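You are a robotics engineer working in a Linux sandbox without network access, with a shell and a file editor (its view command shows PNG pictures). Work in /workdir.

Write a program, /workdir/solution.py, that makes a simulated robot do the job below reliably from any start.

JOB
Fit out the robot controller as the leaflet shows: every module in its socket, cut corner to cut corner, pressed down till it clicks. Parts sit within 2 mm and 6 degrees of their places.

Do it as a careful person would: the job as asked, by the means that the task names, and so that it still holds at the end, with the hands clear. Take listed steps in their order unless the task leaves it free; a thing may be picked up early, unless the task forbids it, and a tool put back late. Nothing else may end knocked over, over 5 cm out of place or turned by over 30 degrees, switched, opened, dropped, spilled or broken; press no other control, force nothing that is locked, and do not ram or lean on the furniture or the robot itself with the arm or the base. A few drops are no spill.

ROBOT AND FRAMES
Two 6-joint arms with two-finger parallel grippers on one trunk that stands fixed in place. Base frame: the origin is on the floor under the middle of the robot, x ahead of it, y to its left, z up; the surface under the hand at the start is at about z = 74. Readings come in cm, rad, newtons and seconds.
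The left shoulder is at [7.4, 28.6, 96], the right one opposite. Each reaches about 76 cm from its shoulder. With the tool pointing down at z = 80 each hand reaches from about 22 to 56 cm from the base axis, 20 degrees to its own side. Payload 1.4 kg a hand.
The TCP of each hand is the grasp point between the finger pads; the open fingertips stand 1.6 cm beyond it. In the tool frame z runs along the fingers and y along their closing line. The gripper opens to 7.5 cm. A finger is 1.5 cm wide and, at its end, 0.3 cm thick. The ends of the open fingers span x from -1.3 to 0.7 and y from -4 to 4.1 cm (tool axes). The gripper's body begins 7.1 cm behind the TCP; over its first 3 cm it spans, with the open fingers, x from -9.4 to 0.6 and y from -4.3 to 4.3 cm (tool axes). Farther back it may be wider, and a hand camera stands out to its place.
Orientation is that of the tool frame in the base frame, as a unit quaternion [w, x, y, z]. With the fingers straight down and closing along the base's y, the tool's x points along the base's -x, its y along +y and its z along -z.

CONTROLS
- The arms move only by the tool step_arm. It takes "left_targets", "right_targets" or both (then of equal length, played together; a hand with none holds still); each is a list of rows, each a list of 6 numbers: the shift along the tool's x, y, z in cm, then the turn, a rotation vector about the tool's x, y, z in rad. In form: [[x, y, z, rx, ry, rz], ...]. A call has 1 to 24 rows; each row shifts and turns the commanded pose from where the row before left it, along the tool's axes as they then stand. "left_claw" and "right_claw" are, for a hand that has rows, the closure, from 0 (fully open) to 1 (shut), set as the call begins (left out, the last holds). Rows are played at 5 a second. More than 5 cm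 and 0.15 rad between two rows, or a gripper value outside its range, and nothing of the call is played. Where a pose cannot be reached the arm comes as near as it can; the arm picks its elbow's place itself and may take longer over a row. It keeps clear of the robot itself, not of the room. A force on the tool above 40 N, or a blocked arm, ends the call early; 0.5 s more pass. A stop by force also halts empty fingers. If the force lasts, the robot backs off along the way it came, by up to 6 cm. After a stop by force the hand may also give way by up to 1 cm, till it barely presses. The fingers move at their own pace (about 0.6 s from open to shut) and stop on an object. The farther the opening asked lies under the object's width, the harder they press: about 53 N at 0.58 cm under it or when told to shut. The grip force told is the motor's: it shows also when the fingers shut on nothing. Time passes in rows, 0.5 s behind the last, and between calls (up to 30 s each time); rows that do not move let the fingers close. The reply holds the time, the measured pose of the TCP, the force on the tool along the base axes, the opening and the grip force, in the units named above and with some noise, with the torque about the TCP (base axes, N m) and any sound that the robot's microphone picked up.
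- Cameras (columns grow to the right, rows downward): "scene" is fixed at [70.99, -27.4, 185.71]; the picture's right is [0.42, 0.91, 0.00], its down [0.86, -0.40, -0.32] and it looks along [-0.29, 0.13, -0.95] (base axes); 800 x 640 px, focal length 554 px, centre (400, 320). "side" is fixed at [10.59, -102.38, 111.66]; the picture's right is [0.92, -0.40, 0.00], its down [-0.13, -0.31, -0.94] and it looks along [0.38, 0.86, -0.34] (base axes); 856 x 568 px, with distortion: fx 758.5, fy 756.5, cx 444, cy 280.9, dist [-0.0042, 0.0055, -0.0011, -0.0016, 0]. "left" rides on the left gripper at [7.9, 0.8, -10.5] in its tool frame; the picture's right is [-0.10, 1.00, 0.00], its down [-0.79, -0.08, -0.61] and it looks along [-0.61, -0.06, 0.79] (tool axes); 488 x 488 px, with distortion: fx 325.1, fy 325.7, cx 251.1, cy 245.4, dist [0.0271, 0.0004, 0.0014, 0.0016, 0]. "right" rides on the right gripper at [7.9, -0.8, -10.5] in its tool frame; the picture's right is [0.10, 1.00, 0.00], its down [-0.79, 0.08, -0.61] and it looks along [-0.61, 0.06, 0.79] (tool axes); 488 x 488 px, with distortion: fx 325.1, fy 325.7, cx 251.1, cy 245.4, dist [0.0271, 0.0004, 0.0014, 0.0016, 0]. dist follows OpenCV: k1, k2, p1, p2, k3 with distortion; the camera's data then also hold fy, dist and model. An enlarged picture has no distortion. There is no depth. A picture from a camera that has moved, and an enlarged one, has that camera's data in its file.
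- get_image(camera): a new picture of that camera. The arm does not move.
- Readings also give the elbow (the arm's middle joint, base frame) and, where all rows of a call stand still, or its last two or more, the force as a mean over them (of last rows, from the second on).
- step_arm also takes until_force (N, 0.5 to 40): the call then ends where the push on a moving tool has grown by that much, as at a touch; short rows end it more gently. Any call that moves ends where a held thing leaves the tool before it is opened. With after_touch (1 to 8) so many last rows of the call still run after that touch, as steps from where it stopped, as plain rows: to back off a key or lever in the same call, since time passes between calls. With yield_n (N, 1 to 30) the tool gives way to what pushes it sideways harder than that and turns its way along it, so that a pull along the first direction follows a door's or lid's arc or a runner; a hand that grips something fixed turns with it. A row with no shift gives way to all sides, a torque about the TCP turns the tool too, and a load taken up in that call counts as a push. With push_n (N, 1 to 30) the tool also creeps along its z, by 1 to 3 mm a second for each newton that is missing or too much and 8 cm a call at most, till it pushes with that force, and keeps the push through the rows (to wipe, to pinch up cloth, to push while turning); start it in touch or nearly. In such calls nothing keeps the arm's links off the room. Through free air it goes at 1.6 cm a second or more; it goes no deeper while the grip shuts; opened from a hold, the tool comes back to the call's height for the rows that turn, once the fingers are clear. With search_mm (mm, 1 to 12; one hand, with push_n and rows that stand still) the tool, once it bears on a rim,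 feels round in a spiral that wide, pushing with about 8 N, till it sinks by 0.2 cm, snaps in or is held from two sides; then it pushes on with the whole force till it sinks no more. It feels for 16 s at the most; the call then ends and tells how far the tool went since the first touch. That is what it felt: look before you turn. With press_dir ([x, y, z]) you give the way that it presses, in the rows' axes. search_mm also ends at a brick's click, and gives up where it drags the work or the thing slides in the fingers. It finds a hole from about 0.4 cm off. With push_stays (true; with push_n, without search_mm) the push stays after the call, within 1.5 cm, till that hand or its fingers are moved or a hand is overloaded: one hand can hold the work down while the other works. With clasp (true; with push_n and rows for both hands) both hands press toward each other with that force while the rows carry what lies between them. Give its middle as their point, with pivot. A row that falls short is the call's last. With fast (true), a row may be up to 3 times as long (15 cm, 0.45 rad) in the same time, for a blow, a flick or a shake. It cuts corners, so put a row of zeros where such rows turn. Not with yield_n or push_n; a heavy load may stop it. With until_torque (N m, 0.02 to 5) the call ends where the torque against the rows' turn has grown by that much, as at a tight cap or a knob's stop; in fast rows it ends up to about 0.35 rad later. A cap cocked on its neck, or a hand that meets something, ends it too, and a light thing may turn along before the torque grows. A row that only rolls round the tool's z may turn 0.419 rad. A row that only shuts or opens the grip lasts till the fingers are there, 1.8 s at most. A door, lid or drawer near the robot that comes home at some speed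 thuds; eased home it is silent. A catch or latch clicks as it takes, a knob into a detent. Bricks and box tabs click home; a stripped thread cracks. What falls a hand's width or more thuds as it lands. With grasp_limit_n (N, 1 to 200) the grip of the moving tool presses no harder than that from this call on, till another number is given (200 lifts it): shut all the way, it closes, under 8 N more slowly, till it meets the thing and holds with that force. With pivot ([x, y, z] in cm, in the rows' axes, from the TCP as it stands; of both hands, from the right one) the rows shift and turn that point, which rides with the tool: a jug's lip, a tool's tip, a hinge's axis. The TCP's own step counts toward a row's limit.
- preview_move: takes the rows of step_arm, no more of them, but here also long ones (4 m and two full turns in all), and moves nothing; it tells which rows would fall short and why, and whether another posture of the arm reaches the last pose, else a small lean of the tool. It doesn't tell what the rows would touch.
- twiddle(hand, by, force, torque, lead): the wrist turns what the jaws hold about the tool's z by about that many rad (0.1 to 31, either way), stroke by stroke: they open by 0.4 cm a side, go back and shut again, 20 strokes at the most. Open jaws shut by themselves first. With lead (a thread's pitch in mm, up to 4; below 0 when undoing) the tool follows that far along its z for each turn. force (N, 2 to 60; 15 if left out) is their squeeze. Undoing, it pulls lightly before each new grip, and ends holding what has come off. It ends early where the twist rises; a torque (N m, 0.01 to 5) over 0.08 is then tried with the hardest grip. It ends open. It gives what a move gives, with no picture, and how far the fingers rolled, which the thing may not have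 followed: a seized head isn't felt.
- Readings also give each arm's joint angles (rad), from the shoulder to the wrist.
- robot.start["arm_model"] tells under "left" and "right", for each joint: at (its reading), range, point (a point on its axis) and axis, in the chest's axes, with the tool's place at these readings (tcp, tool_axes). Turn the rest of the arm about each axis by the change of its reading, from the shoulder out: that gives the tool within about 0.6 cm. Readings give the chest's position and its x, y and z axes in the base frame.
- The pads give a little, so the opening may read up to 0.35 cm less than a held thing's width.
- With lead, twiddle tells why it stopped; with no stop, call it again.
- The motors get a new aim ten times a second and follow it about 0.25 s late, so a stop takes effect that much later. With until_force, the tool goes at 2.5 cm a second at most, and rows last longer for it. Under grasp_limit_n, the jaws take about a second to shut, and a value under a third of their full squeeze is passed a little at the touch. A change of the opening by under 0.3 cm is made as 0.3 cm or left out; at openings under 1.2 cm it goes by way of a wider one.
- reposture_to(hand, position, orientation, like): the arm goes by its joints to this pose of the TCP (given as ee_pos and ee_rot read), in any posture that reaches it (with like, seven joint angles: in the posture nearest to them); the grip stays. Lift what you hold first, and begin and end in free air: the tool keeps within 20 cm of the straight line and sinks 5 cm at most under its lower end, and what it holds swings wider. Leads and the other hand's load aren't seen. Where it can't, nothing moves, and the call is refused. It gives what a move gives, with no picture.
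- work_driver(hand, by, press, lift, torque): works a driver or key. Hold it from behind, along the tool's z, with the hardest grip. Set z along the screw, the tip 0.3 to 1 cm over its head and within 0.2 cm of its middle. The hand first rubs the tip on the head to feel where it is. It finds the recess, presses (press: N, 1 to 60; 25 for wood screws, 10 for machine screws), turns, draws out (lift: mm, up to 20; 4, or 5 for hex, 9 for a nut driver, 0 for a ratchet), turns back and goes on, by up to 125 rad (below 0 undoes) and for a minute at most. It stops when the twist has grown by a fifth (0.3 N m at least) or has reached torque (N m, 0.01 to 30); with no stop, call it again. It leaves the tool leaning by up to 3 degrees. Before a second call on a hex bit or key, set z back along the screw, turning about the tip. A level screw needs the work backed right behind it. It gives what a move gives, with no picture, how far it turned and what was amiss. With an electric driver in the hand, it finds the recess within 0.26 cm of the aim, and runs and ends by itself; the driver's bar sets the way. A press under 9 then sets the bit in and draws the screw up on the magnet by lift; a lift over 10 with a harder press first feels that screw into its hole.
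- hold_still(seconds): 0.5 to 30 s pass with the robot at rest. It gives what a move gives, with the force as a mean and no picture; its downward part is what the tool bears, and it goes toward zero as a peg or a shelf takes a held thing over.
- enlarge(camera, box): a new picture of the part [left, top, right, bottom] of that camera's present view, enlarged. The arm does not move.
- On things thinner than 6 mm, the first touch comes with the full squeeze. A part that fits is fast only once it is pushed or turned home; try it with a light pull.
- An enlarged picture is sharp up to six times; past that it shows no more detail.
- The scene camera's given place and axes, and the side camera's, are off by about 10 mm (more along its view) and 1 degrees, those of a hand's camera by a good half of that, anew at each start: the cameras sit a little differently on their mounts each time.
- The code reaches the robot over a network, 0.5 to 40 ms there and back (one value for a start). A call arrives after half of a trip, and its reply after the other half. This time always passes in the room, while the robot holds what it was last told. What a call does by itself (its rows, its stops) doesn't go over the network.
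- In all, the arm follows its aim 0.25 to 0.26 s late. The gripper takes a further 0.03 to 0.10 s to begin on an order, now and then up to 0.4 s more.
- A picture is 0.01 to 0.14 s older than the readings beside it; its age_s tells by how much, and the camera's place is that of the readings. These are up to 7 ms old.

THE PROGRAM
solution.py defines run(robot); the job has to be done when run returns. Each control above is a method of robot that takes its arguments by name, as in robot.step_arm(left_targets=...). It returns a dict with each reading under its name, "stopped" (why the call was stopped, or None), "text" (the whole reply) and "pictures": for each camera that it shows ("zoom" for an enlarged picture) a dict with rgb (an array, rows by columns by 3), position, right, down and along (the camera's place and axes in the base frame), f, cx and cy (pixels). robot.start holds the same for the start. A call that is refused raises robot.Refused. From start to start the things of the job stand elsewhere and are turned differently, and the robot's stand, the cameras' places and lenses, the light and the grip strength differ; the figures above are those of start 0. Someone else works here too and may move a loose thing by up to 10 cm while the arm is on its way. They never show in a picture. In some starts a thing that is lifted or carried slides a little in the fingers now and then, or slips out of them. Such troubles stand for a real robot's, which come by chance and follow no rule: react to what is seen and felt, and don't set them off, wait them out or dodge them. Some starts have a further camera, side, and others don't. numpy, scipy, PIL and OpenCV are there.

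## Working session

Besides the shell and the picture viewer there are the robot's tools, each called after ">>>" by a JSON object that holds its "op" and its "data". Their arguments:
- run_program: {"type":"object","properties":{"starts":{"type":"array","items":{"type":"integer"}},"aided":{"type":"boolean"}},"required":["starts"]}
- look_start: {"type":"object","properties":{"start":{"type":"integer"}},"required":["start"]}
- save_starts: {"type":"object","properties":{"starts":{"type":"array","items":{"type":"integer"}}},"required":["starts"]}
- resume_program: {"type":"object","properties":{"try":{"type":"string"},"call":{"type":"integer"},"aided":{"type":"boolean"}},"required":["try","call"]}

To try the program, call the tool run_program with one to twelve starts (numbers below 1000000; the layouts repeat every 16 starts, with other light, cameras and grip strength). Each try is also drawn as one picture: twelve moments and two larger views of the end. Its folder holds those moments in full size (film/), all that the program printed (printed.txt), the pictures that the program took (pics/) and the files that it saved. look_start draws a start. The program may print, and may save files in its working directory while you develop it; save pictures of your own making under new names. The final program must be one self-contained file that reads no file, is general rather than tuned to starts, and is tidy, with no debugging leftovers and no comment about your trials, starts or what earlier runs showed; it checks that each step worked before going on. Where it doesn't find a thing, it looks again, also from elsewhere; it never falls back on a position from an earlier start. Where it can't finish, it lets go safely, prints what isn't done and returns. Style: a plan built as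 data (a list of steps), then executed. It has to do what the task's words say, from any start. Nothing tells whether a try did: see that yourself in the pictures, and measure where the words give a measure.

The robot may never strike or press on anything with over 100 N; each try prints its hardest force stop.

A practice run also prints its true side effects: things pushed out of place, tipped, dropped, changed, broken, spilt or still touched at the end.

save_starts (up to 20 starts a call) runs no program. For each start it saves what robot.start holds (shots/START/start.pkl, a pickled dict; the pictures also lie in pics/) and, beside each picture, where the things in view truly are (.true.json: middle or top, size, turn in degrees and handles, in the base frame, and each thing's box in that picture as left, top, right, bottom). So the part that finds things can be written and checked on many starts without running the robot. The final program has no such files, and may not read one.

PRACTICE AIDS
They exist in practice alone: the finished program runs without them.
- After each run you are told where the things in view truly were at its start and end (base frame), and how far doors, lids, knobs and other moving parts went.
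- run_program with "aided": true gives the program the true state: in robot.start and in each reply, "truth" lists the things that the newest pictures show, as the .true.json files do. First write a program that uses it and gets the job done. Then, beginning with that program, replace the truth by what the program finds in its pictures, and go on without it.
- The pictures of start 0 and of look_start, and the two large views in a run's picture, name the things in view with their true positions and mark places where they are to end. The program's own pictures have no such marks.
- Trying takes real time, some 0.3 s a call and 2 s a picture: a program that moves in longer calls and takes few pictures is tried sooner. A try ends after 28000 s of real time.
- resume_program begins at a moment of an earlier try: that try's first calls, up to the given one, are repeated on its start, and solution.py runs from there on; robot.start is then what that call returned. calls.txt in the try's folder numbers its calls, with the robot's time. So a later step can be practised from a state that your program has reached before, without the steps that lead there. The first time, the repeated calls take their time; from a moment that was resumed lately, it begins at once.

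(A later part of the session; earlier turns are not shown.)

```bash
mkdir -p /workdir/dev && cd /workdir/dev && cat > kin0.py <<'E'
import numpy as np
from scipy.spatial.transform import Rotation as Ro
np.set_printoptions(precision=3,suppress=True,linewidth=170)
def rv(v): return Ro.from_rotvec(v).as_matrix()
def lg(R): return Ro.from_matrix(R).as_rotvec()
def T(R=None,p=None):
    M=np.eye(4)
    if R is not None: M[:3,:3]=R
    if p is not None: M[:3,3]=p
    return M
def inv(M): return T(M[:3,:3].T,-M[:3,:3].T@M[:3,3])
def Rx(a): return rv([a,0,0])
def Ry(a): return rv([0,a,0])
def Rz(a): return rv([0,0,a])
D=np.pi/180
DOWN=np.diag([-1.,1,-1])
def quat(q): return Ro.from_quat([q[1],q[2],q[3],q[0]]).as_matrix()
def toq(R):
    q=Ro.from_matrix(R).as_quat(); return [q[3],q[0],q[1],q[2]]
def pose(r,h): return T(quat(r[h+'_ee_rot']),r[h+'_ee_pos'])
def joints(r,h): return np.array(r[h+'_joint angles'])[[0,1,3,4,5,6]]
SG={'left':1,'right':-1}
LO=np.array([-2.58309,-1.53589,0.03491,-1.53589,0.03491,-2.05949]);HI=np.array([3.01942,2.05949,3.05433,1.53589,3.10669,2.05949])
def fk(h,q,all=False):
    s=SG[h]
    M=T(Rz(-s*q[0]),[6,30*s,96]);F=[M]
    M=M@T(Ry(q[1]),[2,0,0]);F.append(M)
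    M=M@T(Ry(q[2]-np.pi/2),[0,0,26.4]);F.append(M)
    M=M@T(Ry(q[3]-np.pi/2),[24.5,0,6]);F.append(M)
    M=M@T(Rx(s*(q[4]-np.pi/2)),[0,0,-7.4]);F.append(M)
    M=M@T(Rz(s*q[5]));F.append(M)
    M=M@T(DOWN,[-4.4,0,-16.63])
    return (M,F) if all else M
L1=26.4;L2=np.hypot(24.5,6);A2=np.arctan2(6,24.5)
def ik(h,M):
    s=SG[h];R=M[...,:3,:3];p=M[...,:3,3]
    W=p-4.4*R[...,0]-16.63*R[...,2]-[6,30*s,96]
    az=np.arctan2(W[...,1],W[...,0]);c,sn=np.cos(az),np.sin(az)
    def loc(v): return v[...,0]*c+v[...,1]*sn,-v[...,0]*sn+v[...,1]*c,v[...,2]
    ar,an,av=loc(R[...,2])
    lean=np.arcsin(np.clip(an,-1,1));tilt=np.arctan2(ar,-av)
    r=np.hypot(W[...,0],W[...,1])-2-7.4*np.sin(tilt);z=W[...,2]+7.4*np.cos(tilt)
    d=np.hypot(r,z)
    ce=(d*d-L1*L1-L2*L2)/(2*L1*L2);e=np.arccos(np.clip(ce,-1,1))
    q2=np.arctan2(r,z)-np.arctan2(L2*np.sin(e),L1+L2*np.cos(e))
    q3=e+A2
    q4=np.pi-tilt-q2-q3
    xr,xn,xv=loc(R[...,0]);yr,yn,yv=loc(R[...,1])
    f=(np.cos(tilt),np.sin(tilt))
    q6=s*np.arctan2(-(yr*f[0]+yv*f[1]),-(xr*f[0]+xv*f[1]))
    return np.stack([-s*az,q2,q3,q4,np.pi/2+s*lean,q6],-1),L1+L2-d
if __name__=='__main__':
    import pickle
    for st in range(4):
        d=pickle.load(open(f'/workdir/shots/{st}/start.pkl','rb'))
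        for h in SG:
            q=np.array(d['arm_model'][h]['at'])[[0,1,3,4,5,6]]
            print(fk(h,q)[:3,3]-pose(d,h)[:3,3],ik(h,pose(d,h))[0]-q)
    for h in SG:
        q=np.array([.3,.5,1.2,.7,1.0,.8]);print(ik(h,fk(h,q)))
E
python3 kin0.py
```

```text
[ 0.001 -0.005  0.003] [-0.     0.    -0.     0.    -0.    -0.001]
[0.009 0.019 0.004] [-0.001 -0.001  0.002 -0.001 -0.001 -0.   ]
[0.007 0.002 0.022] [-0.    -0.     0.001 -0.001 -0.001 -0.   ]
[-0.004 -0.    -0.02 ] [-0.     0.001 -0.001  0.001 -0.001 -0.   ]
[-0.02   0.001  0.002] [ 0.     0.001 -0.001  0.001  0.     0.001]
[-0.001  0.016 -0.01 ] [-0.001  0.001 -0.001  0.001 -0.001 -0.002]
[0.006 0.027 0.007] [ 0.001 -0.     0.001 -0.     0.     0.001]
[ 0.011 -0.003 -0.001] [-0.001 -0.     0.     0.    -0.001 -0.   ]
(array([0.3, 0.5, 1.2, 0.7, 1. , 0.8]), np.float64(5.828516672901003))
(array([0.3, 0.5, 1.2, 0.7, 1. , 0.8]), np.float64(5.828516672901003))
```

```bash
cd /workdir/dev && cat > pr.py <<'E'
import sys,time,pickle
sys.path.insert(0,'/workdir/dev')
from kin0 import *
class P:
    def __init__(s,robot):
        s.r=robot;s.last=robot.start;s.cmd={h:pose(s.last,h) for h in SG};s.log=[];s.n=0
    def rec(s,tag,r,t0):
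        s.n+=1
        e={k:v for k,v in r.items() if k not in('pictures',)}
        e['tag']=tag;e['n']=s.n;e['cmd']={h:s.cmd[h].copy() for h in SG};e['wall']=time.time()-t0
        s.log.append(e);return e
    def rows(s,h,M,step=4,ang=.12,n=None):
        A=s.cmd[h];w=lg(A[:3,:3].T@M[:3,:3]);d=M[:3,3]-A[:3,3]
        n=n or max(1,int(np.ceil(max(np.linalg.norm(d)/step,np.linalg.norm(w)/ang))))
        out=[];prev=A
        for i in range(1,n+1):
            B=T(A[:3,:3]@rv(w*i/n),A[:3,3]+d*i/n);E=inv(prev)@B
            out.append([float(x) for x in [*E[:3,3],*lg(E[:3,:3])]]);prev=B
        return out
    def go(s,h,M,tag='',claw=None,pad=0,show=True,step=4,ang=.12,n=None,**kw):
        rows=s.rows(h,M,step,ang,n)+[[0.]*6]*pad
        for i in range(0,len(rows),24):
            a={h+'_targets':rows[i:i+24]}
            if claw is not None:a[h+'_claw']=claw
            t0=time.time();r=s.r.step_arm(**a,**kw);s.last=r;s.cmd[h]=M;e=s.rec(tag,r,t0)
        m=pose(r,h)
        if show: print(s.n,tag,h,'t',r['clock'],'err',m[:3,3]-M[:3,3],lg(m[:3,:3]@M[:3,:3].T)/D,'F',r[h+'_contact_force'],'op',r[h+'_opening'],r[h+'_grip_force'],r['stopped'],'wall %.1f'%e['wall'])
        return r
    def pic(s,cam,box=None,tag=''):
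        t0=time.time()
        r=s.r.get_image(camera=cam) if box is None else s.r.enlarge(camera=cam,box=[int(b) for b in box])
        p=r['pictures'][cam if box is None else 'zoom'];p={k:p[k] for k in p}
        e=s.rec(tag,r,t0);e['pic']=p;e['cam']=cam;e['state']={k:v for k,v in s.last.items() if k!='pictures'}
        print(s.n,'pic',cam,tag,'wall %.1f'%e['wall'])
        return p
    def look(s,cam,X,half,tag=''):
        p=s.r.start['pictures'][cam];d=np.array(X)-p['position'];z=d@p['along']
        u=p['cx']+p['f']*d@p['right']/z;v=p['cy']+p['f']*d@p['down']/z;r=p['f']*half/z;H,W=p['rgb'].shape[:2]
        return s.pic(cam,[max(0,u-r*W/H),max(0,v-r),min(W,u+r*W/H),min(H,v+r)],tag)
    def save(s): pickle.dump(s.log,open('log.pkl','wb'))
def tool(p,az=0,tilt=0,roll=0,lean=0):
    return T(Rz(az*D)@Ry(-tilt*D)@Rx(lean*D)@Rz(roll*D)@DOWN,p)
E
cat > ../solution.py <<'E'
import sys; sys.path.insert(0,'/workdir/dev')
from pr import *
def run(robot):
    p=P(robot)
    try:
        r=p.go('left',tool([30,45,100]),'park')
        print(r['text']);print(r.keys(),type(r['pictures']),list(r['pictures'].keys()))
        p.go('left',tool([30,45,100]),'same')
        p.go('left',tool([30,45,100]),'same')
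        p.go('left',p.cmd['left'],'same',pad=5)
        for k in range(8): p.go('left',T(None,[0,0,.1])@p.cmd['left'],'up')
        for k in range(8): p.go('left',T(None,[0,0.1,0])@p.cmd['left'],'y')
        for k in range(8): p.go('left',T(None,[0,-0.1,0])@p.cmd['left'],'-y')
        for k in range(8): p.go('left',T(None,[0.1,0,0])@p.cmd['left'],'x')
        for k in range(8): p.go('left',T(None,[-0.1,0,0])@p.cmd['left'],'-x')
        p.pic('scene')
        p.look('scene',[50,0,75],18);p.look('scene',[50,10,75],10);p.look('scene',[45,-8,75],10)
        for roll in (0,90,-90):
            p.go('left',tool([38,40,86],roll=roll),'grip')
            p.look('side',[38,40,96],16)
        p.go('left',tool([38,40,86],roll=90),'grip',claw=1,pad=3)
        p.look('side',[38,40,96],16)
        p.pic('left')
        p.go('left',tool([38,40,86],roll=90),'grip',claw=.7,pad=3)
        p.pic('left')
        p.go('left',tool([30,45,100]),'park',claw=0)
        p.pic('left')
        p.go('right',tool([42,-12,90],az=25),'b')
        p.pic('right');p.pic('right',[120,0,368,248])
        p.go('right',tool([48,-5,86],az=10,tilt=20),'b')
        p.pic('right');p.pic('right',[120,0,368,248])
    finally: p.save()
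E
```

```text
(no output)
```

>>> {"op": "run_program", "data": {"starts": [8]}}

```text
start 8: the program ran to its end; ended at 62 s after 69 calls; force stops 0; side effects: none; picture: runs/003_start8/film.png
truly, at the start (base frame, cm): power supply middle [68.3, 39.0, 76.0], turned -17.0 degrees; processor module middle [62.9, -29.5, 75.0], turned -119.0 degrees; large amplifier middle [35.2, 9.7, 75.3], turned -113.0 degrees; small amplifier middle [46.5, -26.8, 75.0], turned -75.0 degrees; large amplifier middle [34.0, 47.5, 75.3], turned 146.0 degrees; small amplifier middle [49.5, -46.3, 75.0], turned 23.0 degrees; large amplifier middle [64.2, 23.4, 75.3], turned -16.0 degrees; small amplifier middle [25.3, -23.6, 75.0], turned 21.0 degrees; safety relay middle [45.5, 34.1, 75.1], turned -122.0 degrees; fuse carrier middle [53.6, 43.0, 74.7], turned 102.0 degrees; safety relay middle [51.7, 50.8, 75.1], turned -46.0 degrees; fuse carrier middle [27.2, 23.6, 74.7], turned 161.0 degrees; backup battery middle [29.5, -8.1, 75.2], turned -69.0 degrees; green terminal block middle [37.7, -22.9, 74.9], turned -69.0 degrees; red terminal block middle [66.5, -47.0, 74.9], turned 37.0 degrees; grey terminal block middle [70.2, -38.6, 74.9], turned 62.0 degrees
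truly, at the end (base frame, cm): power supply middle [68.3, 39.0, 76.0], turned -17.0 degrees; processor module middle [62.9, -29.5, 75.0], turned -119.0 degrees; large amplifier middle [35.2, 9.7, 75.3], turned -113.0 degrees; small amplifier middle [46.5, -26.8, 75.0], turned -75.0 degrees; large amplifier middle [34.0, 47.5, 75.3], turned 146.0 degrees; small amplifier middle [49.5, -46.3, 75.0], turned 23.0 degrees; large amplifier middle [64.2, 23.4, 75.3], turned -16.0 degrees; small amplifier middle [25.3, -23.6, 75.0], turned 21.0 degrees; safety relay middle [45.5, 34.1, 75.1], turned -122.0 degrees; fuse carrier middle [53.6, 43.0, 74.7], turned 102.0 degrees; safety relay middle [51.7, 50.8, 75.1], turned -46.0 degrees; fuse carrier middle [27.2, 23.6, 74.7], turned 161.0 degrees; backup battery middle [29.5, -8.1, 75.2], turned -69.0 degrees; green terminal block middle [37.7, -22.9, 74.9], turned -69.0 degrees; red terminal block middle [66.5, -47.0, 74.9], turned 37.0 degrees; grey terminal block middle [70.2, -38.6, 74.9], turned 62.0 degrees
4 err [-0.18  0.14  0.03] [ 0.344 -0.115 -0.115] F [-0.9, -0.4, -0.4] op 7.51 0.1 None wall 1.0
34 x left t 27.1 err [-0.18  0.21  0.06] [ 0.344 -0.115 -0.115] F [-0.6, 0.5, -0.4] op 7.51 0.0 None wall 0.7
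35 x left t 27.8 err [-0.2   0.16  0.  ] [ 0.344  0.    -0.115] F [-0.4, -0.3, -0.5] op 7.51 0.1 None wall 0.7
36 x left t 28.6 err [-0.2   0.1   0.05] [ 0.344  0.    -0.115] F [-0.9, -0.7, -0.1] op 7.51 0.0 None wall 0.7
37 -x left t 29.3 err [-0.1   0.1   0.05] [ 0.344  0.    -0.115] F [-0.2, -1.1, -1.3] op 7.51 0.1 None wall 0.6
38 -x left t 30.0 err [-0.01  0.11  0.05] [0.344 0.    0.   ] F [0.3, 0.1, 0.8] op 7.51 0.1 None wall 0.5
39 -x left t 30.8 err [ 0.02  0.1  -0.02] [0.229 0.115 0.   ] F [0.3, 0.2, 0.4] op 7.51 0.1 None wall 0.6
40 -x left t 31.5 err [ 0.02  0.04 -0.07] [0.229 0.229 0.   ] F [0.9, -0.2, 0.2] op 7.51 0.1 None wall 1.1
41 -x left t 32.2 err [ 0.03  0.08 -0.03] [0.229 0.229 0.115] F [0.6, 0.4, 0.7] op 7.51 0.0 None wall 0.8
42 -x left t 32.9 err [-0.05  0.09 -0.07] [0.115 0.229 0.   ] F [0.4, 0.2, 0.8] op 7.51 0.1 None wall 0.9
43 -x left t 33.7 err [-0.04  0.03 -0.14] [0.115 0.229 0.   ] F [1.7, 0.7, 1.9] op 7.51 0.0 None wall 0.7
44 -x left t 34.4 err [-0.06  0.01 -0.11] [0.115 0.229 0.   ] F [0.2, 1.1, 0.5] op 7.51 0.0 None wall 0.7
45 pic scene  wall 0.9
46 pic scene  wall 0.9
47 pic scene  wall 0.9
48 pic scene  wall 0.8
49 grip left t 36.1 err [-0.03  0.1   0.1 ] [ 0.229 -0.229 -0.115] F [-0.7, 0.4, -0.5] op 7.51 0.1 None wall 1.2
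50 pic side  wall 1.7
51 grip left t 39.5 err [-0.03 -0.01 -0.1 ] [-0.081 -0.081 -0.162] F [2.9, 1.2, 0.1] op 7.51 0.0 None wall 3.0
52 pic side  wall 1.4
54 grip left t 46.1 err [-0.07 -0.05 -0.15] [0.081 0.243 0.081] F [0.9, 0.5, 1.2] op 7.51 0.0 None wall 1.1
55 pic side  wall 0.9
57 grip left t 53.2 err [-0.04 -0.07 -0.24] [-0.324  0.162 -0.162] F [1.1, 1.5, -0.5] op 0.0 43.7 None wall 1.7
58 pic side  wall 0.8
59 pic left  wall 0.7
60 grip left t 54.8 err [-0.05 -0.06 -0.24] [-0.162  0.162 -0.162] F [1.3, -0.4, 0.0] op 2.18 0.1 None wall 0.9
61 pic left  wall 0.5
62 park left t 58.2 err [ 0.16 -0.24 -0.11] [-0.229  0.115  0.115] F [3.0, 2.2, 1.5] op 7.51 0.1 None wall 2.6
63 pic left  wall 0.7
64 b right t 60.8 err [-0.01  0.16  0.11] [0.   0.   0.07] F [-3.9, -1.5, -0.8] op 7.51 0.1 None wall 2.4
65 pic right  wall 0.6
66 pic right  wall 0.5
67 b right t 62.2 err [0.3  0.05 0.09] [0.319 0.025 0.076] F [-1.6, -2.3, -0.4] op 7.51 0.0 None wall 1.3
68 pic right  wall 0.8
69 pic right  wall 0.5
```

```bash
cd /workdir/runs/003_start8; head -58 printed.txt | cut -c1-330; ls pics | grep png | tr '\n' ' '; python3 -c "
from PIL import Image
W=Image.new('RGB',(1712,1136))
import glob
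for j,n in enumerate([50,52,55,58]):
    import pickle
    L=pickle.load(open('log.pkl','rb'))
    e=[e for e in L if e['n']==n][0]
    W.paste(Image.fromarray(e['pic']['rgb']),((j%2)*856,(j//2)*568))
W.save('/workdir/v/a.png')
"
```

```text
1 park left t 2.0 err [-0.15 -0.03  0.07] [0.458 0.115 0.229] F [0.9, 0.7, -0.6] op 7.51 0.0 None wall 1.7
clock: 2.0
left_ee_pos: [29.85, 44.97, 100.07]
left_ee_rot: [-0.001, -0.002, 1.0, 0.004]
left_contact_force: [0.9, 0.7, -0.6]
left_ft_torque: [0.0, 0.01, 0.04]
left_opening: 7.51
left_grip_force: 0.0
left_joint angles: [-0.483, 0.183, 0.0, 1.543, 1.414, 1.578, -0.48]
left_elbow: [12.0, 33.21, 122.02]
right_ee_pos: [27.72, -44.47, 96.87]
right_ee_rot: [-0.001, -0.001, 1.0, -0.005]
right_contact_force: [-0.4, 0.0, 0.1]
right_ft_torque: [-0.02, 0.01, 0.0]
right_opening: 7.51
right_grip_force: 0.1
right_joint angles: [-0.499, 0.098, 0.0, 1.768, 1.272, 1.581, -0.501]
right_elbow: [10.0, -32.21, 122.3]
left joints allow a turn about the tool's z of: [1.571, -2.618]
chest position: [0.01, -0.02, 96.01]
chest axes: [[1.0, 0.0, 0.0], [0.0, 1.0, 0.0], [0.0, 0.0, 1.0]]
dict_keys(['stopped', 'text', 'clock', 'left_ee_pos', 'left_ee_rot', 'left_contact_force', 'left_ft_torque', 'left_opening', 'left_grip_force', 'left_joint angles', 'left_elbow', 'right_ee_pos', 'right_ee_rot', 'right_contact_force', 'right_ft_torque', 'right_opening', 'right_grip_force', 'right_joint angles', 'right_elbow', "le
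2 same left t 2.7 err [-0.14 -0.03  0.07] [0.458 0.115 0.229] F [-0.6, 0.1, -0.5] op 7.51 0.0 None wall 0.5
3 same left t 3.5 err [-0.14 -0.03  0.07] [0.458 0.115 0.229] F [-0.8, 0.2, 0.0] op 7.51 0.0 None wall 1.1
4 same left t 5.2 err [-0.14 -0.03  0.07] [0.458 0.115 0.229] F [0.0, -0.3, -0.3] op 7.51 0.1 None wall 2.6
5 up left t 5.9 err [-0.05  0.02 -0.02] [0.458 0.115 0.229] F [-1.1, 0.3, -1.9] op 7.51 0.0 None wall 1.0
6 up left t 6.7 err [-0.12 -0.01 -0.05] [0.458 0.229 0.229] F [-0.2, 0.0, -0.5] op 7.51 0.0 None wall 0.6
7 up left t 7.4 err [-0.19  0.   -0.06] [0.344 0.344 0.229] F [-0.6, -0.8, -1.6] op 7.51 0.0 None wall 0.7
8 up left t 8.1 err [-0.13 -0.03 -0.11] [0.344 0.229 0.115] F [-0.6, -0.4, -0.3] op 7.51 0.1 None wall 0.7
9 up left t 8.8 err [-0.07  0.01 -0.09] [0.344 0.229 0.115] F [-0.7, 0.2, -0.4] op 7.51 0.1 None wall 0.7
10 up left t 9.6 err [-0.13  0.04 -0.12] [0.344 0.229 0.115] F [-0.8, -0.8, -0.3] op 7.51 0.0 None wall 0.7
11 up left t 10.3 err [-0.09  0.05 -0.08] [0.344 0.229 0.115] F [-0.9, -0.3, -0.8] op 7.51 0.1 None wall 0.6
12 up left t 11.0 err [-0.18 -0.02 -0.15] [0.344 0.458 0.115] F [-0.1, 0.0, -0.8] op 7.51 0.1 None wall 1.0
13 y left t 11.8 err [-0.14  0.01 -0.08] [0.344 0.229 0.   ] F [-1.2, -1.0, -0.1] op 7.51 0.1 None wall 0.6
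14 y left t 12.5 err [-0.13 -0.1  -0.08] [0.344 0.229 0.   ] F [-1.2, -0.2, -1.4] op 7.51 0.0 None wall 0.7
15 y left t 13.2 err [-0.19 -0.02 -0.07] [0.344 0.229 0.115] F [-1.0, -1.4, 0.0] op 7.51 0.0 None wall 0.7
16 y left t 13.9 err [-0.15 -0.01 -0.07] [0.344 0.229 0.115] F [-0.3, -0.9, 0.8] op 7.51 0.0 None wall 0.7
17 y left t 14.7 err [-0.15 -0.11 -0.07] [0.344 0.229 0.115] F [-0.8, 0.0, -0.5] op 7.51 0.1 None wall 0.6
18 y left t 15.4 err [-0.13 -0.11 -0.08] [0.344 0.229 0.115] F [-1.0, -0.7, 0.0] op 7.51 0.0 None wall 0.6
19 y left t 16.1 err [-0.08 -0.06 -0.05] [0.344 0.229 0.115] F [-0.6, 0.0, -0.9] op 7.51 0.0 None wall 0.9
20 y left t 16.9 err [-0.04 -0.05 -0.06] [0.344 0.229 0.115] F [-3.1, -1.1, -1.5] op 7.51 0.1 None wall 0.6
21 -y left t 17.6 err [ 0.    0.04 -0.05] [0.344 0.115 0.   ] F [0.7, 0.3, -0.1] op 7.51 0.1 None wall 0.6
22 -y left t 18.3 err [-0.05  0.13 -0.03] [0.344 0.229 0.115] F [-0.7, 0.7, 0.4] op 7.51 0.1 None wall 0.6
23 -y left t 19.1 err [-0.03  0.12 -0.05] [0.344 0.229 0.   ] F [0.8, 1.5, -0.3] op 7.51 0.0 None wall 0.6
24 -y left t 19.8 err [-0.04  0.18 -0.09] [0.344 0.344 0.   ] F [1.1, 0.4, 0.8] op 7.51 0.1 None wall 0.6
25 -y left t 20.5 err [-0.08  0.24 -0.13] [0.229 0.458 0.   ] F [0.6, 0.8, 0.1] op 7.51 0.1 None wall 0.6
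26 -y left t 21.2 err [ 0.01  0.15 -0.1 ] [ 0.229  0.229 -0.115] F [1.0, -0.2, 0.7] op 7.51 0.1 None wall 0.9
27 -y left t 22.0 err [-0.07  0.06 -0.17] [ 0.115  0.344 -0.115] F [0.1, 0.8, 0.9] op 7.51 0.1 None wall 0.8
28 -y left t 22.7 err [-0.09  0.06 -0.14] [ 0.115  0.344 -0.115] F [1.6, 0.6, 0.7] op 7.51 0.1 None wall 0.7
29 x left t 23.4 err [-0.15  0.09 -0.11] [ 0.229  0.229 -0.115] F [-0.1, -0.4, -0.2] op 7.51 0.0 None wall 0.7
30 x left t 24.2 err [-0.14  0.18  0.01] [ 0.344  0.    -0.115] F [0.0, -1.0, -1.0] op 7.51 0.1 None wall 0.7
31 x left t 24.9 err [-0.11  0.2   0.01] [ 0.344  0.    -0.115] F [-1.1, 0.6, -0.4] op 7.51 0.1 None wall 0.5
32 x left t 25.6 err [-0.14  0.22  0.01] [ 0.344  0.    -0.115] F [-0.8, -0.5, -0.4] op 7.51 0.0 None wall 0.8
33 x left t 26.4 err [-0.18  0.14  0.03] [ 0.344 -0.115 -0.115] F [-0.9, -0.4, -0.4] op 7.51 0.1 None wall 1.0
34 x left t 27.1 err [-0.18  0.21  0.06] [ 0.344 -0.115 -0.115] F [-0.6, 0.5, -0.4] op 7.51 0.0 None wall 0.7
35 x left t 27.8 err [-0.2   0.16  0.  ] [ 0.344  0.    -0.115] F [-0.4, -0.3, -0.5] op 7.51 0.1 None wall 0.7
36 x left t 28.6 err [-0.2   0.1   0.05] [ 0.344  0.    -0.115] F [-0.9, -0.7, -0.1] op 7.51 0.0 None wall 0.7
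37 -x left t 29.3 err [-0.1   0.1   0.05] [ 0.344  0.    -0.115] F [-0.2, -1.1, -1.3] op 7.51 0.1 None wall 0.6
000_left.png 000_right.png 000_scene.png 000_side.png 051_scene.png 052_zoom.png 053_zoom.png 054_zoom.png 056_zoom.png 059_zoom.png 063_zoom.png 067_zoom.png 068_left.png 070_left.png 073_left.png 075_right.png 076_zoom.png 078_right.png 079_zoom.png 
```

View /workdir/v/a.png

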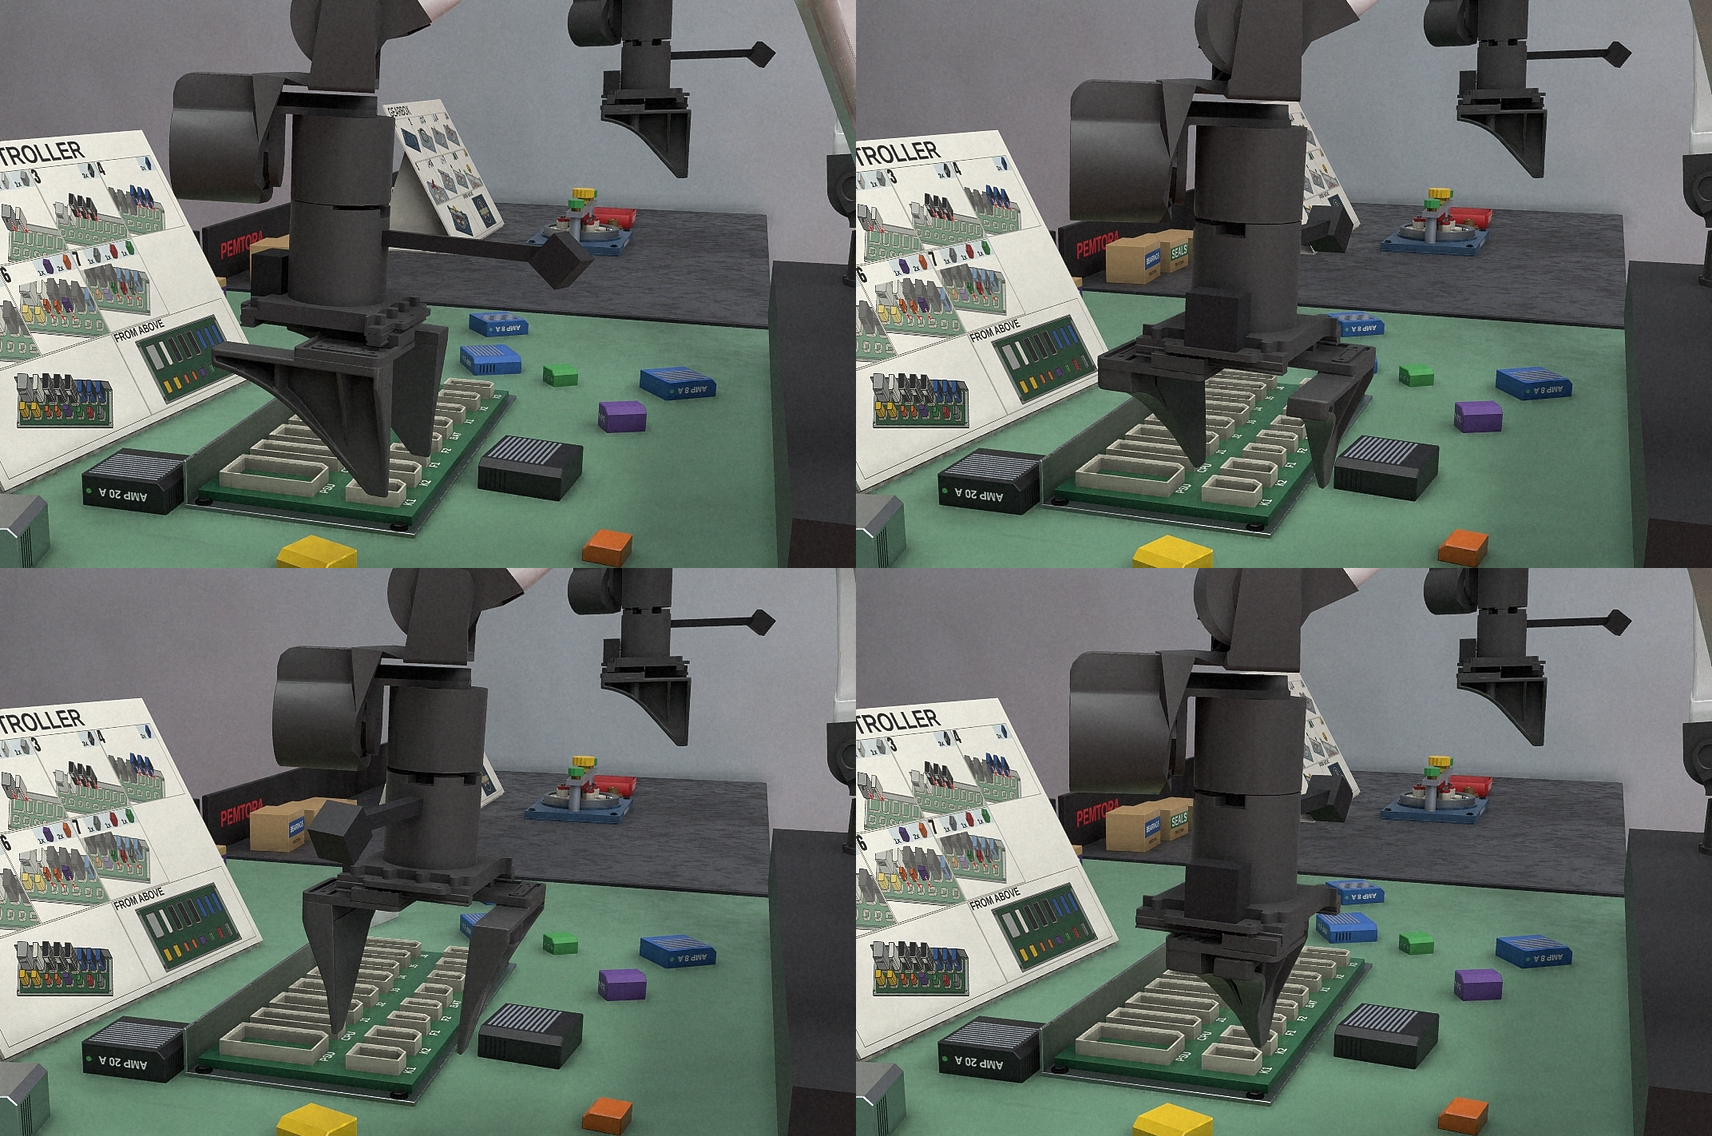

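```bash
cd /workdir; cat > dev/mont.py <<'E'
import sys,pickle
from PIL import Image
def mont(ims,out,cols=3,scale=1):
    w=max(i.size[0] for i in ims);h=max(i.size[1] for i in ims)
    W=Image.new('RGB',(w*min(cols,len(ims)),h*((len(ims)+cols-1)//cols)))
    for j,i in enumerate(ims): W.paste(i,((j%cols)*w,(j//cols)*h))
    if scale!=1: W=W.resize((int(W.size[0]*scale),int(W.size[1]*scale)),Image.LANCZOS)
    W.save(out)
if __name__=='__main__':
    mont([Image.open(f) for f in sys.argv[3:]],'/workdir/v/a.png',int(sys.argv[1]),float(sys.argv[2]))
E
cd runs/003_start8/pics; python3 /workdir/dev/mont.py 3 1 068_left.png 070_left.png 075_right.png 076_zoom.png 078_right.png 079_zoom.png; cat 076_zoom.json; grep dict_keys ../printed.txt | cut -c300-
```

```text
{"position": [35.19, -15.89, 100.62], "right": [-0.511, 0.8596, -0.0004], "down": [0.6793, 0.4041, 0.6127], "along": [0.5268, 0.3128, -0.7904], "f": 642.0, "cx": 258.3, "cy": 480.3, "age_s": 0.039}int angles', 'right_elbow', "left joints allow a turn about the tool's z of", 'chest position', 'chest axes', 'pictures']) <class 'dict'> []
```

View /workdir/v/a.png

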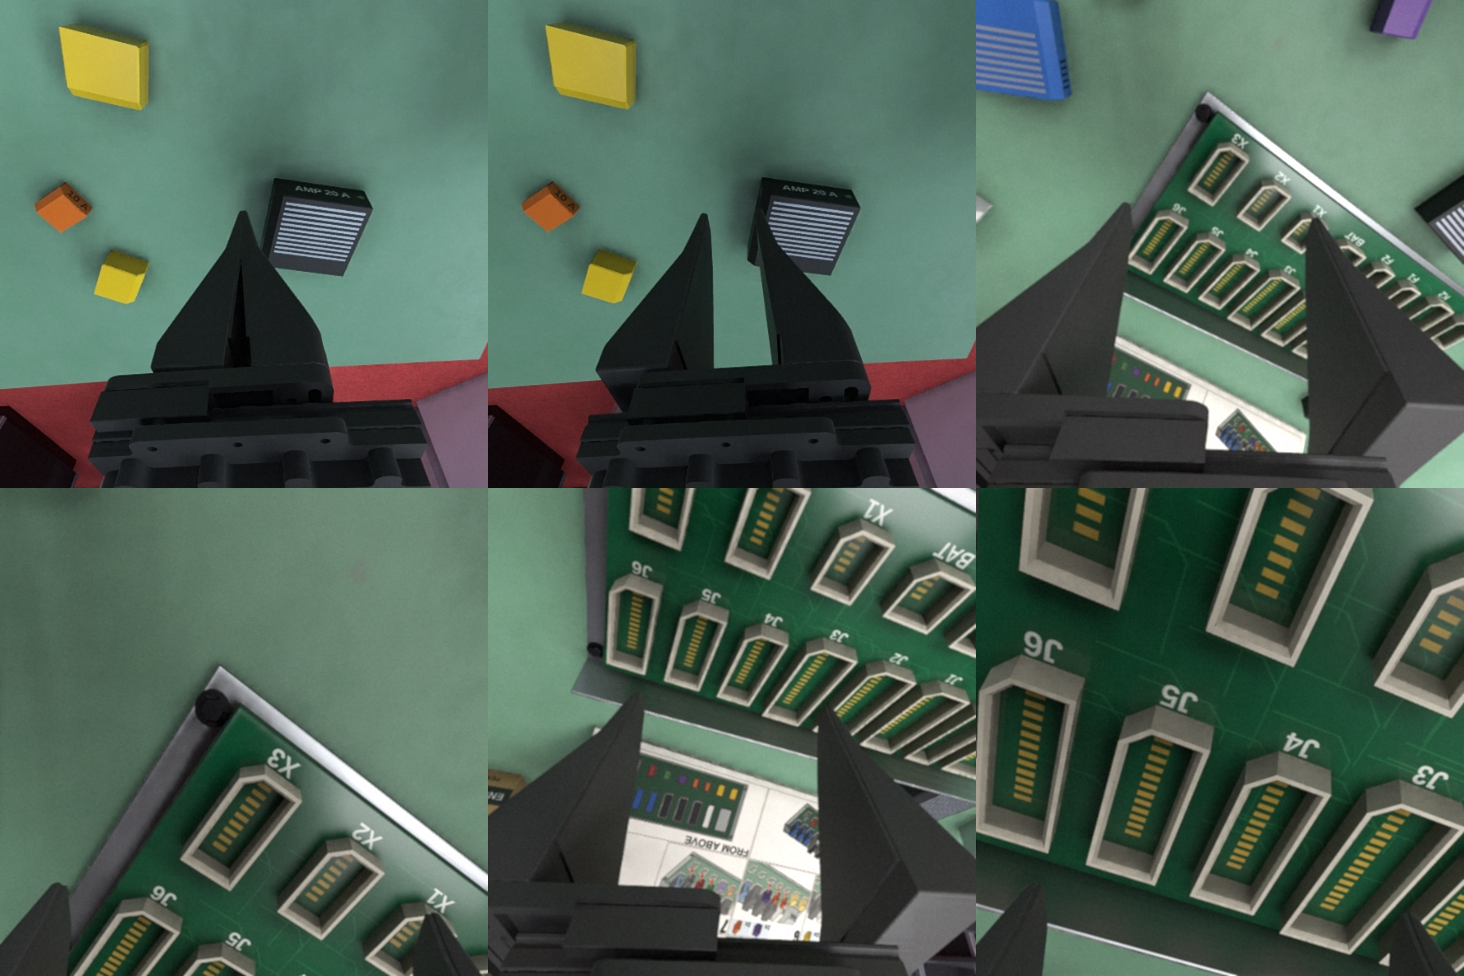

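View /workdir/runs/003_start8/pics/052_zoom.png

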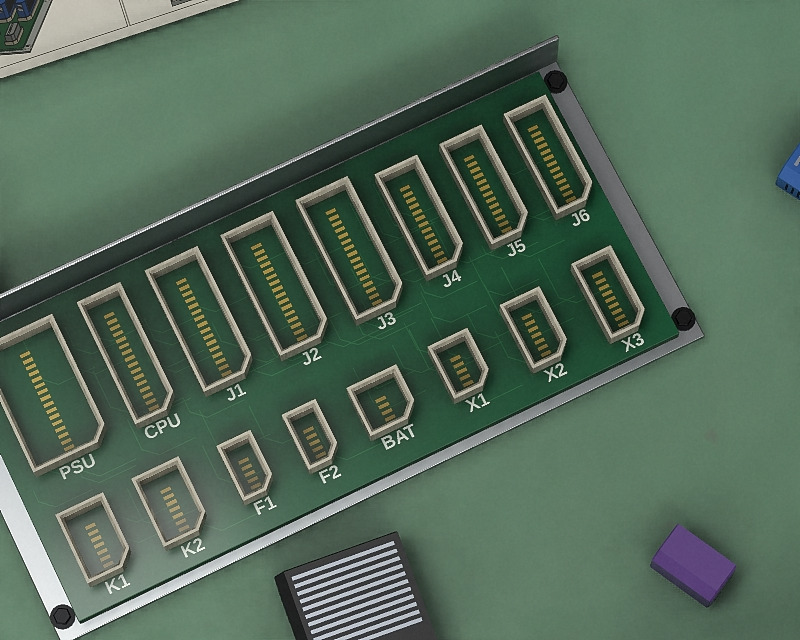

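```bash
cd /workdir; cat > dev/t1.py <<'E'
from kin0 import *
import pickle,cv2
L=pickle.load(open('/workdir/runs/003_start8/log.pkl','rb'))
def back(p,u,v,z):
    d=p['along']+p['right']*(u-p['cx'])/p['f']+p['down']*(v-p['cy'])/p['f']
    return p['position']+d*(z-p['position'][2])/d[2]
p=[e for e in L if e['n']==46][0]['pic']
B=[back(p,u,v,74.5) for u,v in [(62.5,617),(684,319),(556,82)]]
print(B,np.linalg.norm(B[1]-B[0]),np.linalg.norm(B[2]-B[1]))
ex=(B[1]-B[0]);ex/=np.linalg.norm(ex);ey=np.cross([0,0,1],ex);c=(B[0]+B[2])/2
print(c,ex)
S=40
g=np.mgrid[0:20*S,0:42*S];X=c+ex*((g[1]+.5)/S-21)[...,None]+ey*(10-(g[0]+.5)/S)[...,None];X[...,2]=75.9
out=np.zeros((20*S,42*S,3),np.uint8)
for n in (46,47,48):
    p=[e for e in L if e['n']==n][0]['pic']
    d=X-p['position'];z=d@p['along'];u=p['cx']+p['f']*(d@p['right'])/z-.5;v=p['cy']+p['f']*(d@p['down'])/z-.5
    im=cv2.remap(p['rgb'],u.astype('f4'),v.astype('f4'),cv2.INTER_CUBIC);m=(u>0)&(u<799)&(v>0)&(v<639);out[m]=im[m]
for k in range(-20,21,2): cv2.putText(out,str(k),((k+21)*S,15),0,.4,(255,255,0));cv2.line(out,((k+21)*S,0),((k+21)*S,30),(255,255,0))
for k in range(-8,10,2): cv2.putText(out,str(k),(0,(10-k)*S),0,.4,(255,255,0));cv2.line(out,(0,(10-k)*S),(30,(10-k)*S),(255,255,0))
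cv2.imwrite('/workdir/v/a.png',out[...,::-1])
E
cd dev; python3 t1.py
```

```text
[array([43.179, 24.05 , 74.5  ]), array([ 43.224, -14.402,  74.5  ]), array([ 59.154, -14.392,  74.5  ])] 38.45228109719945 15.930412694585275
[51.167  4.829 74.5  ] [ 0.001 -1.     0.   ]
```

View /workdir/v/a.png

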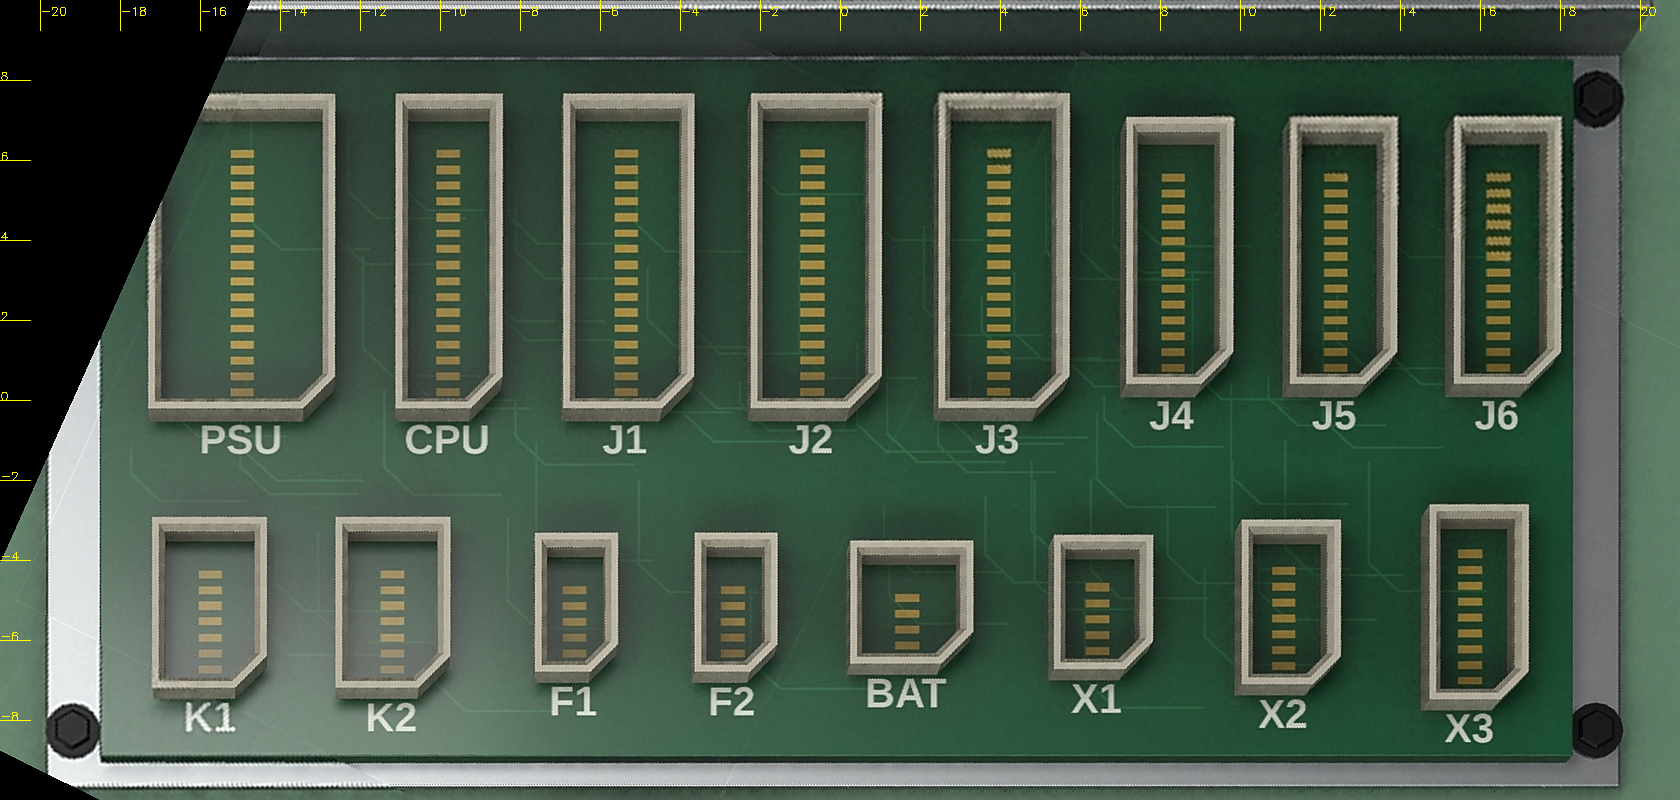

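```bash
cd /workdir; cat > solution.py <<'E'
import sys; sys.path.insert(0,'/workdir/dev')
from pr import *
def ok(h,M):
    q,m=ik(h,M);return m>.5 and np.all(q>LO+.1) and np.all(q<HI-.1)
def run(robot):
    p=P(robot);tr=robot.start['truth'];pickle.dump(tr,open('truth.pkl','wb'))
    rng=np.random.default_rng(int(abs(robot.start['left_ee_pos'][1])*100))
    try:
        p.go('left',tool([26,48,100]),'park',show=False);p.go('right',tool([26,-48,100]),'park',show=False)
        p.pic('scene')
        p.look('scene',[50,0,75],22,'board')
        for y in(-12,0,12): p.look('scene',[50,y,75],11,'board')
        for t in tr: p.look('scene',t['centre'],7,'mod')
        for h in SG:
            s=SG[h];n=0
            while n<36:
                az=-s*rng.uniform(10,45);M=tool([0,0,0],az=az,tilt=rng.uniform(-10,40),roll=rng.uniform(-100,100),lean=rng.uniform(-30,30))
                cam=M[:3,:3]@[7.9,0,-10.5];al=M[:3,:3]@np.array([-.85,0,.79]) if False else M[:3,:3]@np.array([-.35,0,.93])
                if al[2]>-.55: continue
                z=rng.uniform(84,92);k=(z+cam[2]-75.5)/-al[2]
                tgt=np.array([rng.uniform(46,52),rng.uniform(-12,12),0])
                M[:3,3]=tgt-al*k-cam;M[2,3]=z
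                if not ok(h,M) or z+cam[2]<87 or M[0,3]>54 or (M@[-9.4,0,-7,1])[2]<86 or (M@[-9.4,0,-7,1])[0]>60 or M[0,3]<25: continue
                A=p.cmd[h];w=lg(A[:3,:3].T@M[:3,:3])
                if not all(ok(h,T(A[:3,:3]@rv(w*u),A[:3,3]*(1-u)+M[:3,3]*u)) for u in np.linspace(0,1,12)): continue
                n+=1
                p.go(h,M,'cal',pad=2,ang=.14);p.pic(h,None,'cal')
                if n%6==0:
                    for d in([1,0,0],[0,1,0],[0,0,1]):
                        for sg in(1,-1):
                            p.go(h,T(None,np.array(d)*1.5*sg)@M,'x',show=False);p.go(h,M,'back',pad=1);p.pic(h,None,'back')
                            if n>6: break
            p.go(h,tool([26,48*s,100]),'park',show=False)
            for t in tr:
                c=np.array(t['centre'])
                if c[1]*s<5: continue
                az=np.arctan2(c[1]-30*s,c[0]-6)/D
                for tilt in(0,15,30,45):
                    M=tool([0,0,86],az=az,tilt=tilt);M[:2,3]=c[:2]+np.array([np.cos(az*D),np.sin(az*D)])*(2-tilt*.17)
                    if ok(h,M): break
                else: continue
                p.go(h,T(None,[0,0,3])@M,'mod',show=False);p.go(h,M,'mod',show=False)
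                im=p.pic(h,None,'modh')
                d=c-im['position'];z=d@im['along'];u=im['cx']+im['f']*d@im['right']/z;v=im['cy']+im['f']*d@im['down']/z;r=im['f']*(max(t['size'])*.7+1.8)/z
                p.pic(h,[max(0,u-r),max(0,v-r),min(488,u+r),min(488,v+r)],'modz '+t['name'])
            p.go(h,tool([26,48*s,100]),'park',show=False)
    finally: p.save()
E
```

```text
(no output)
```

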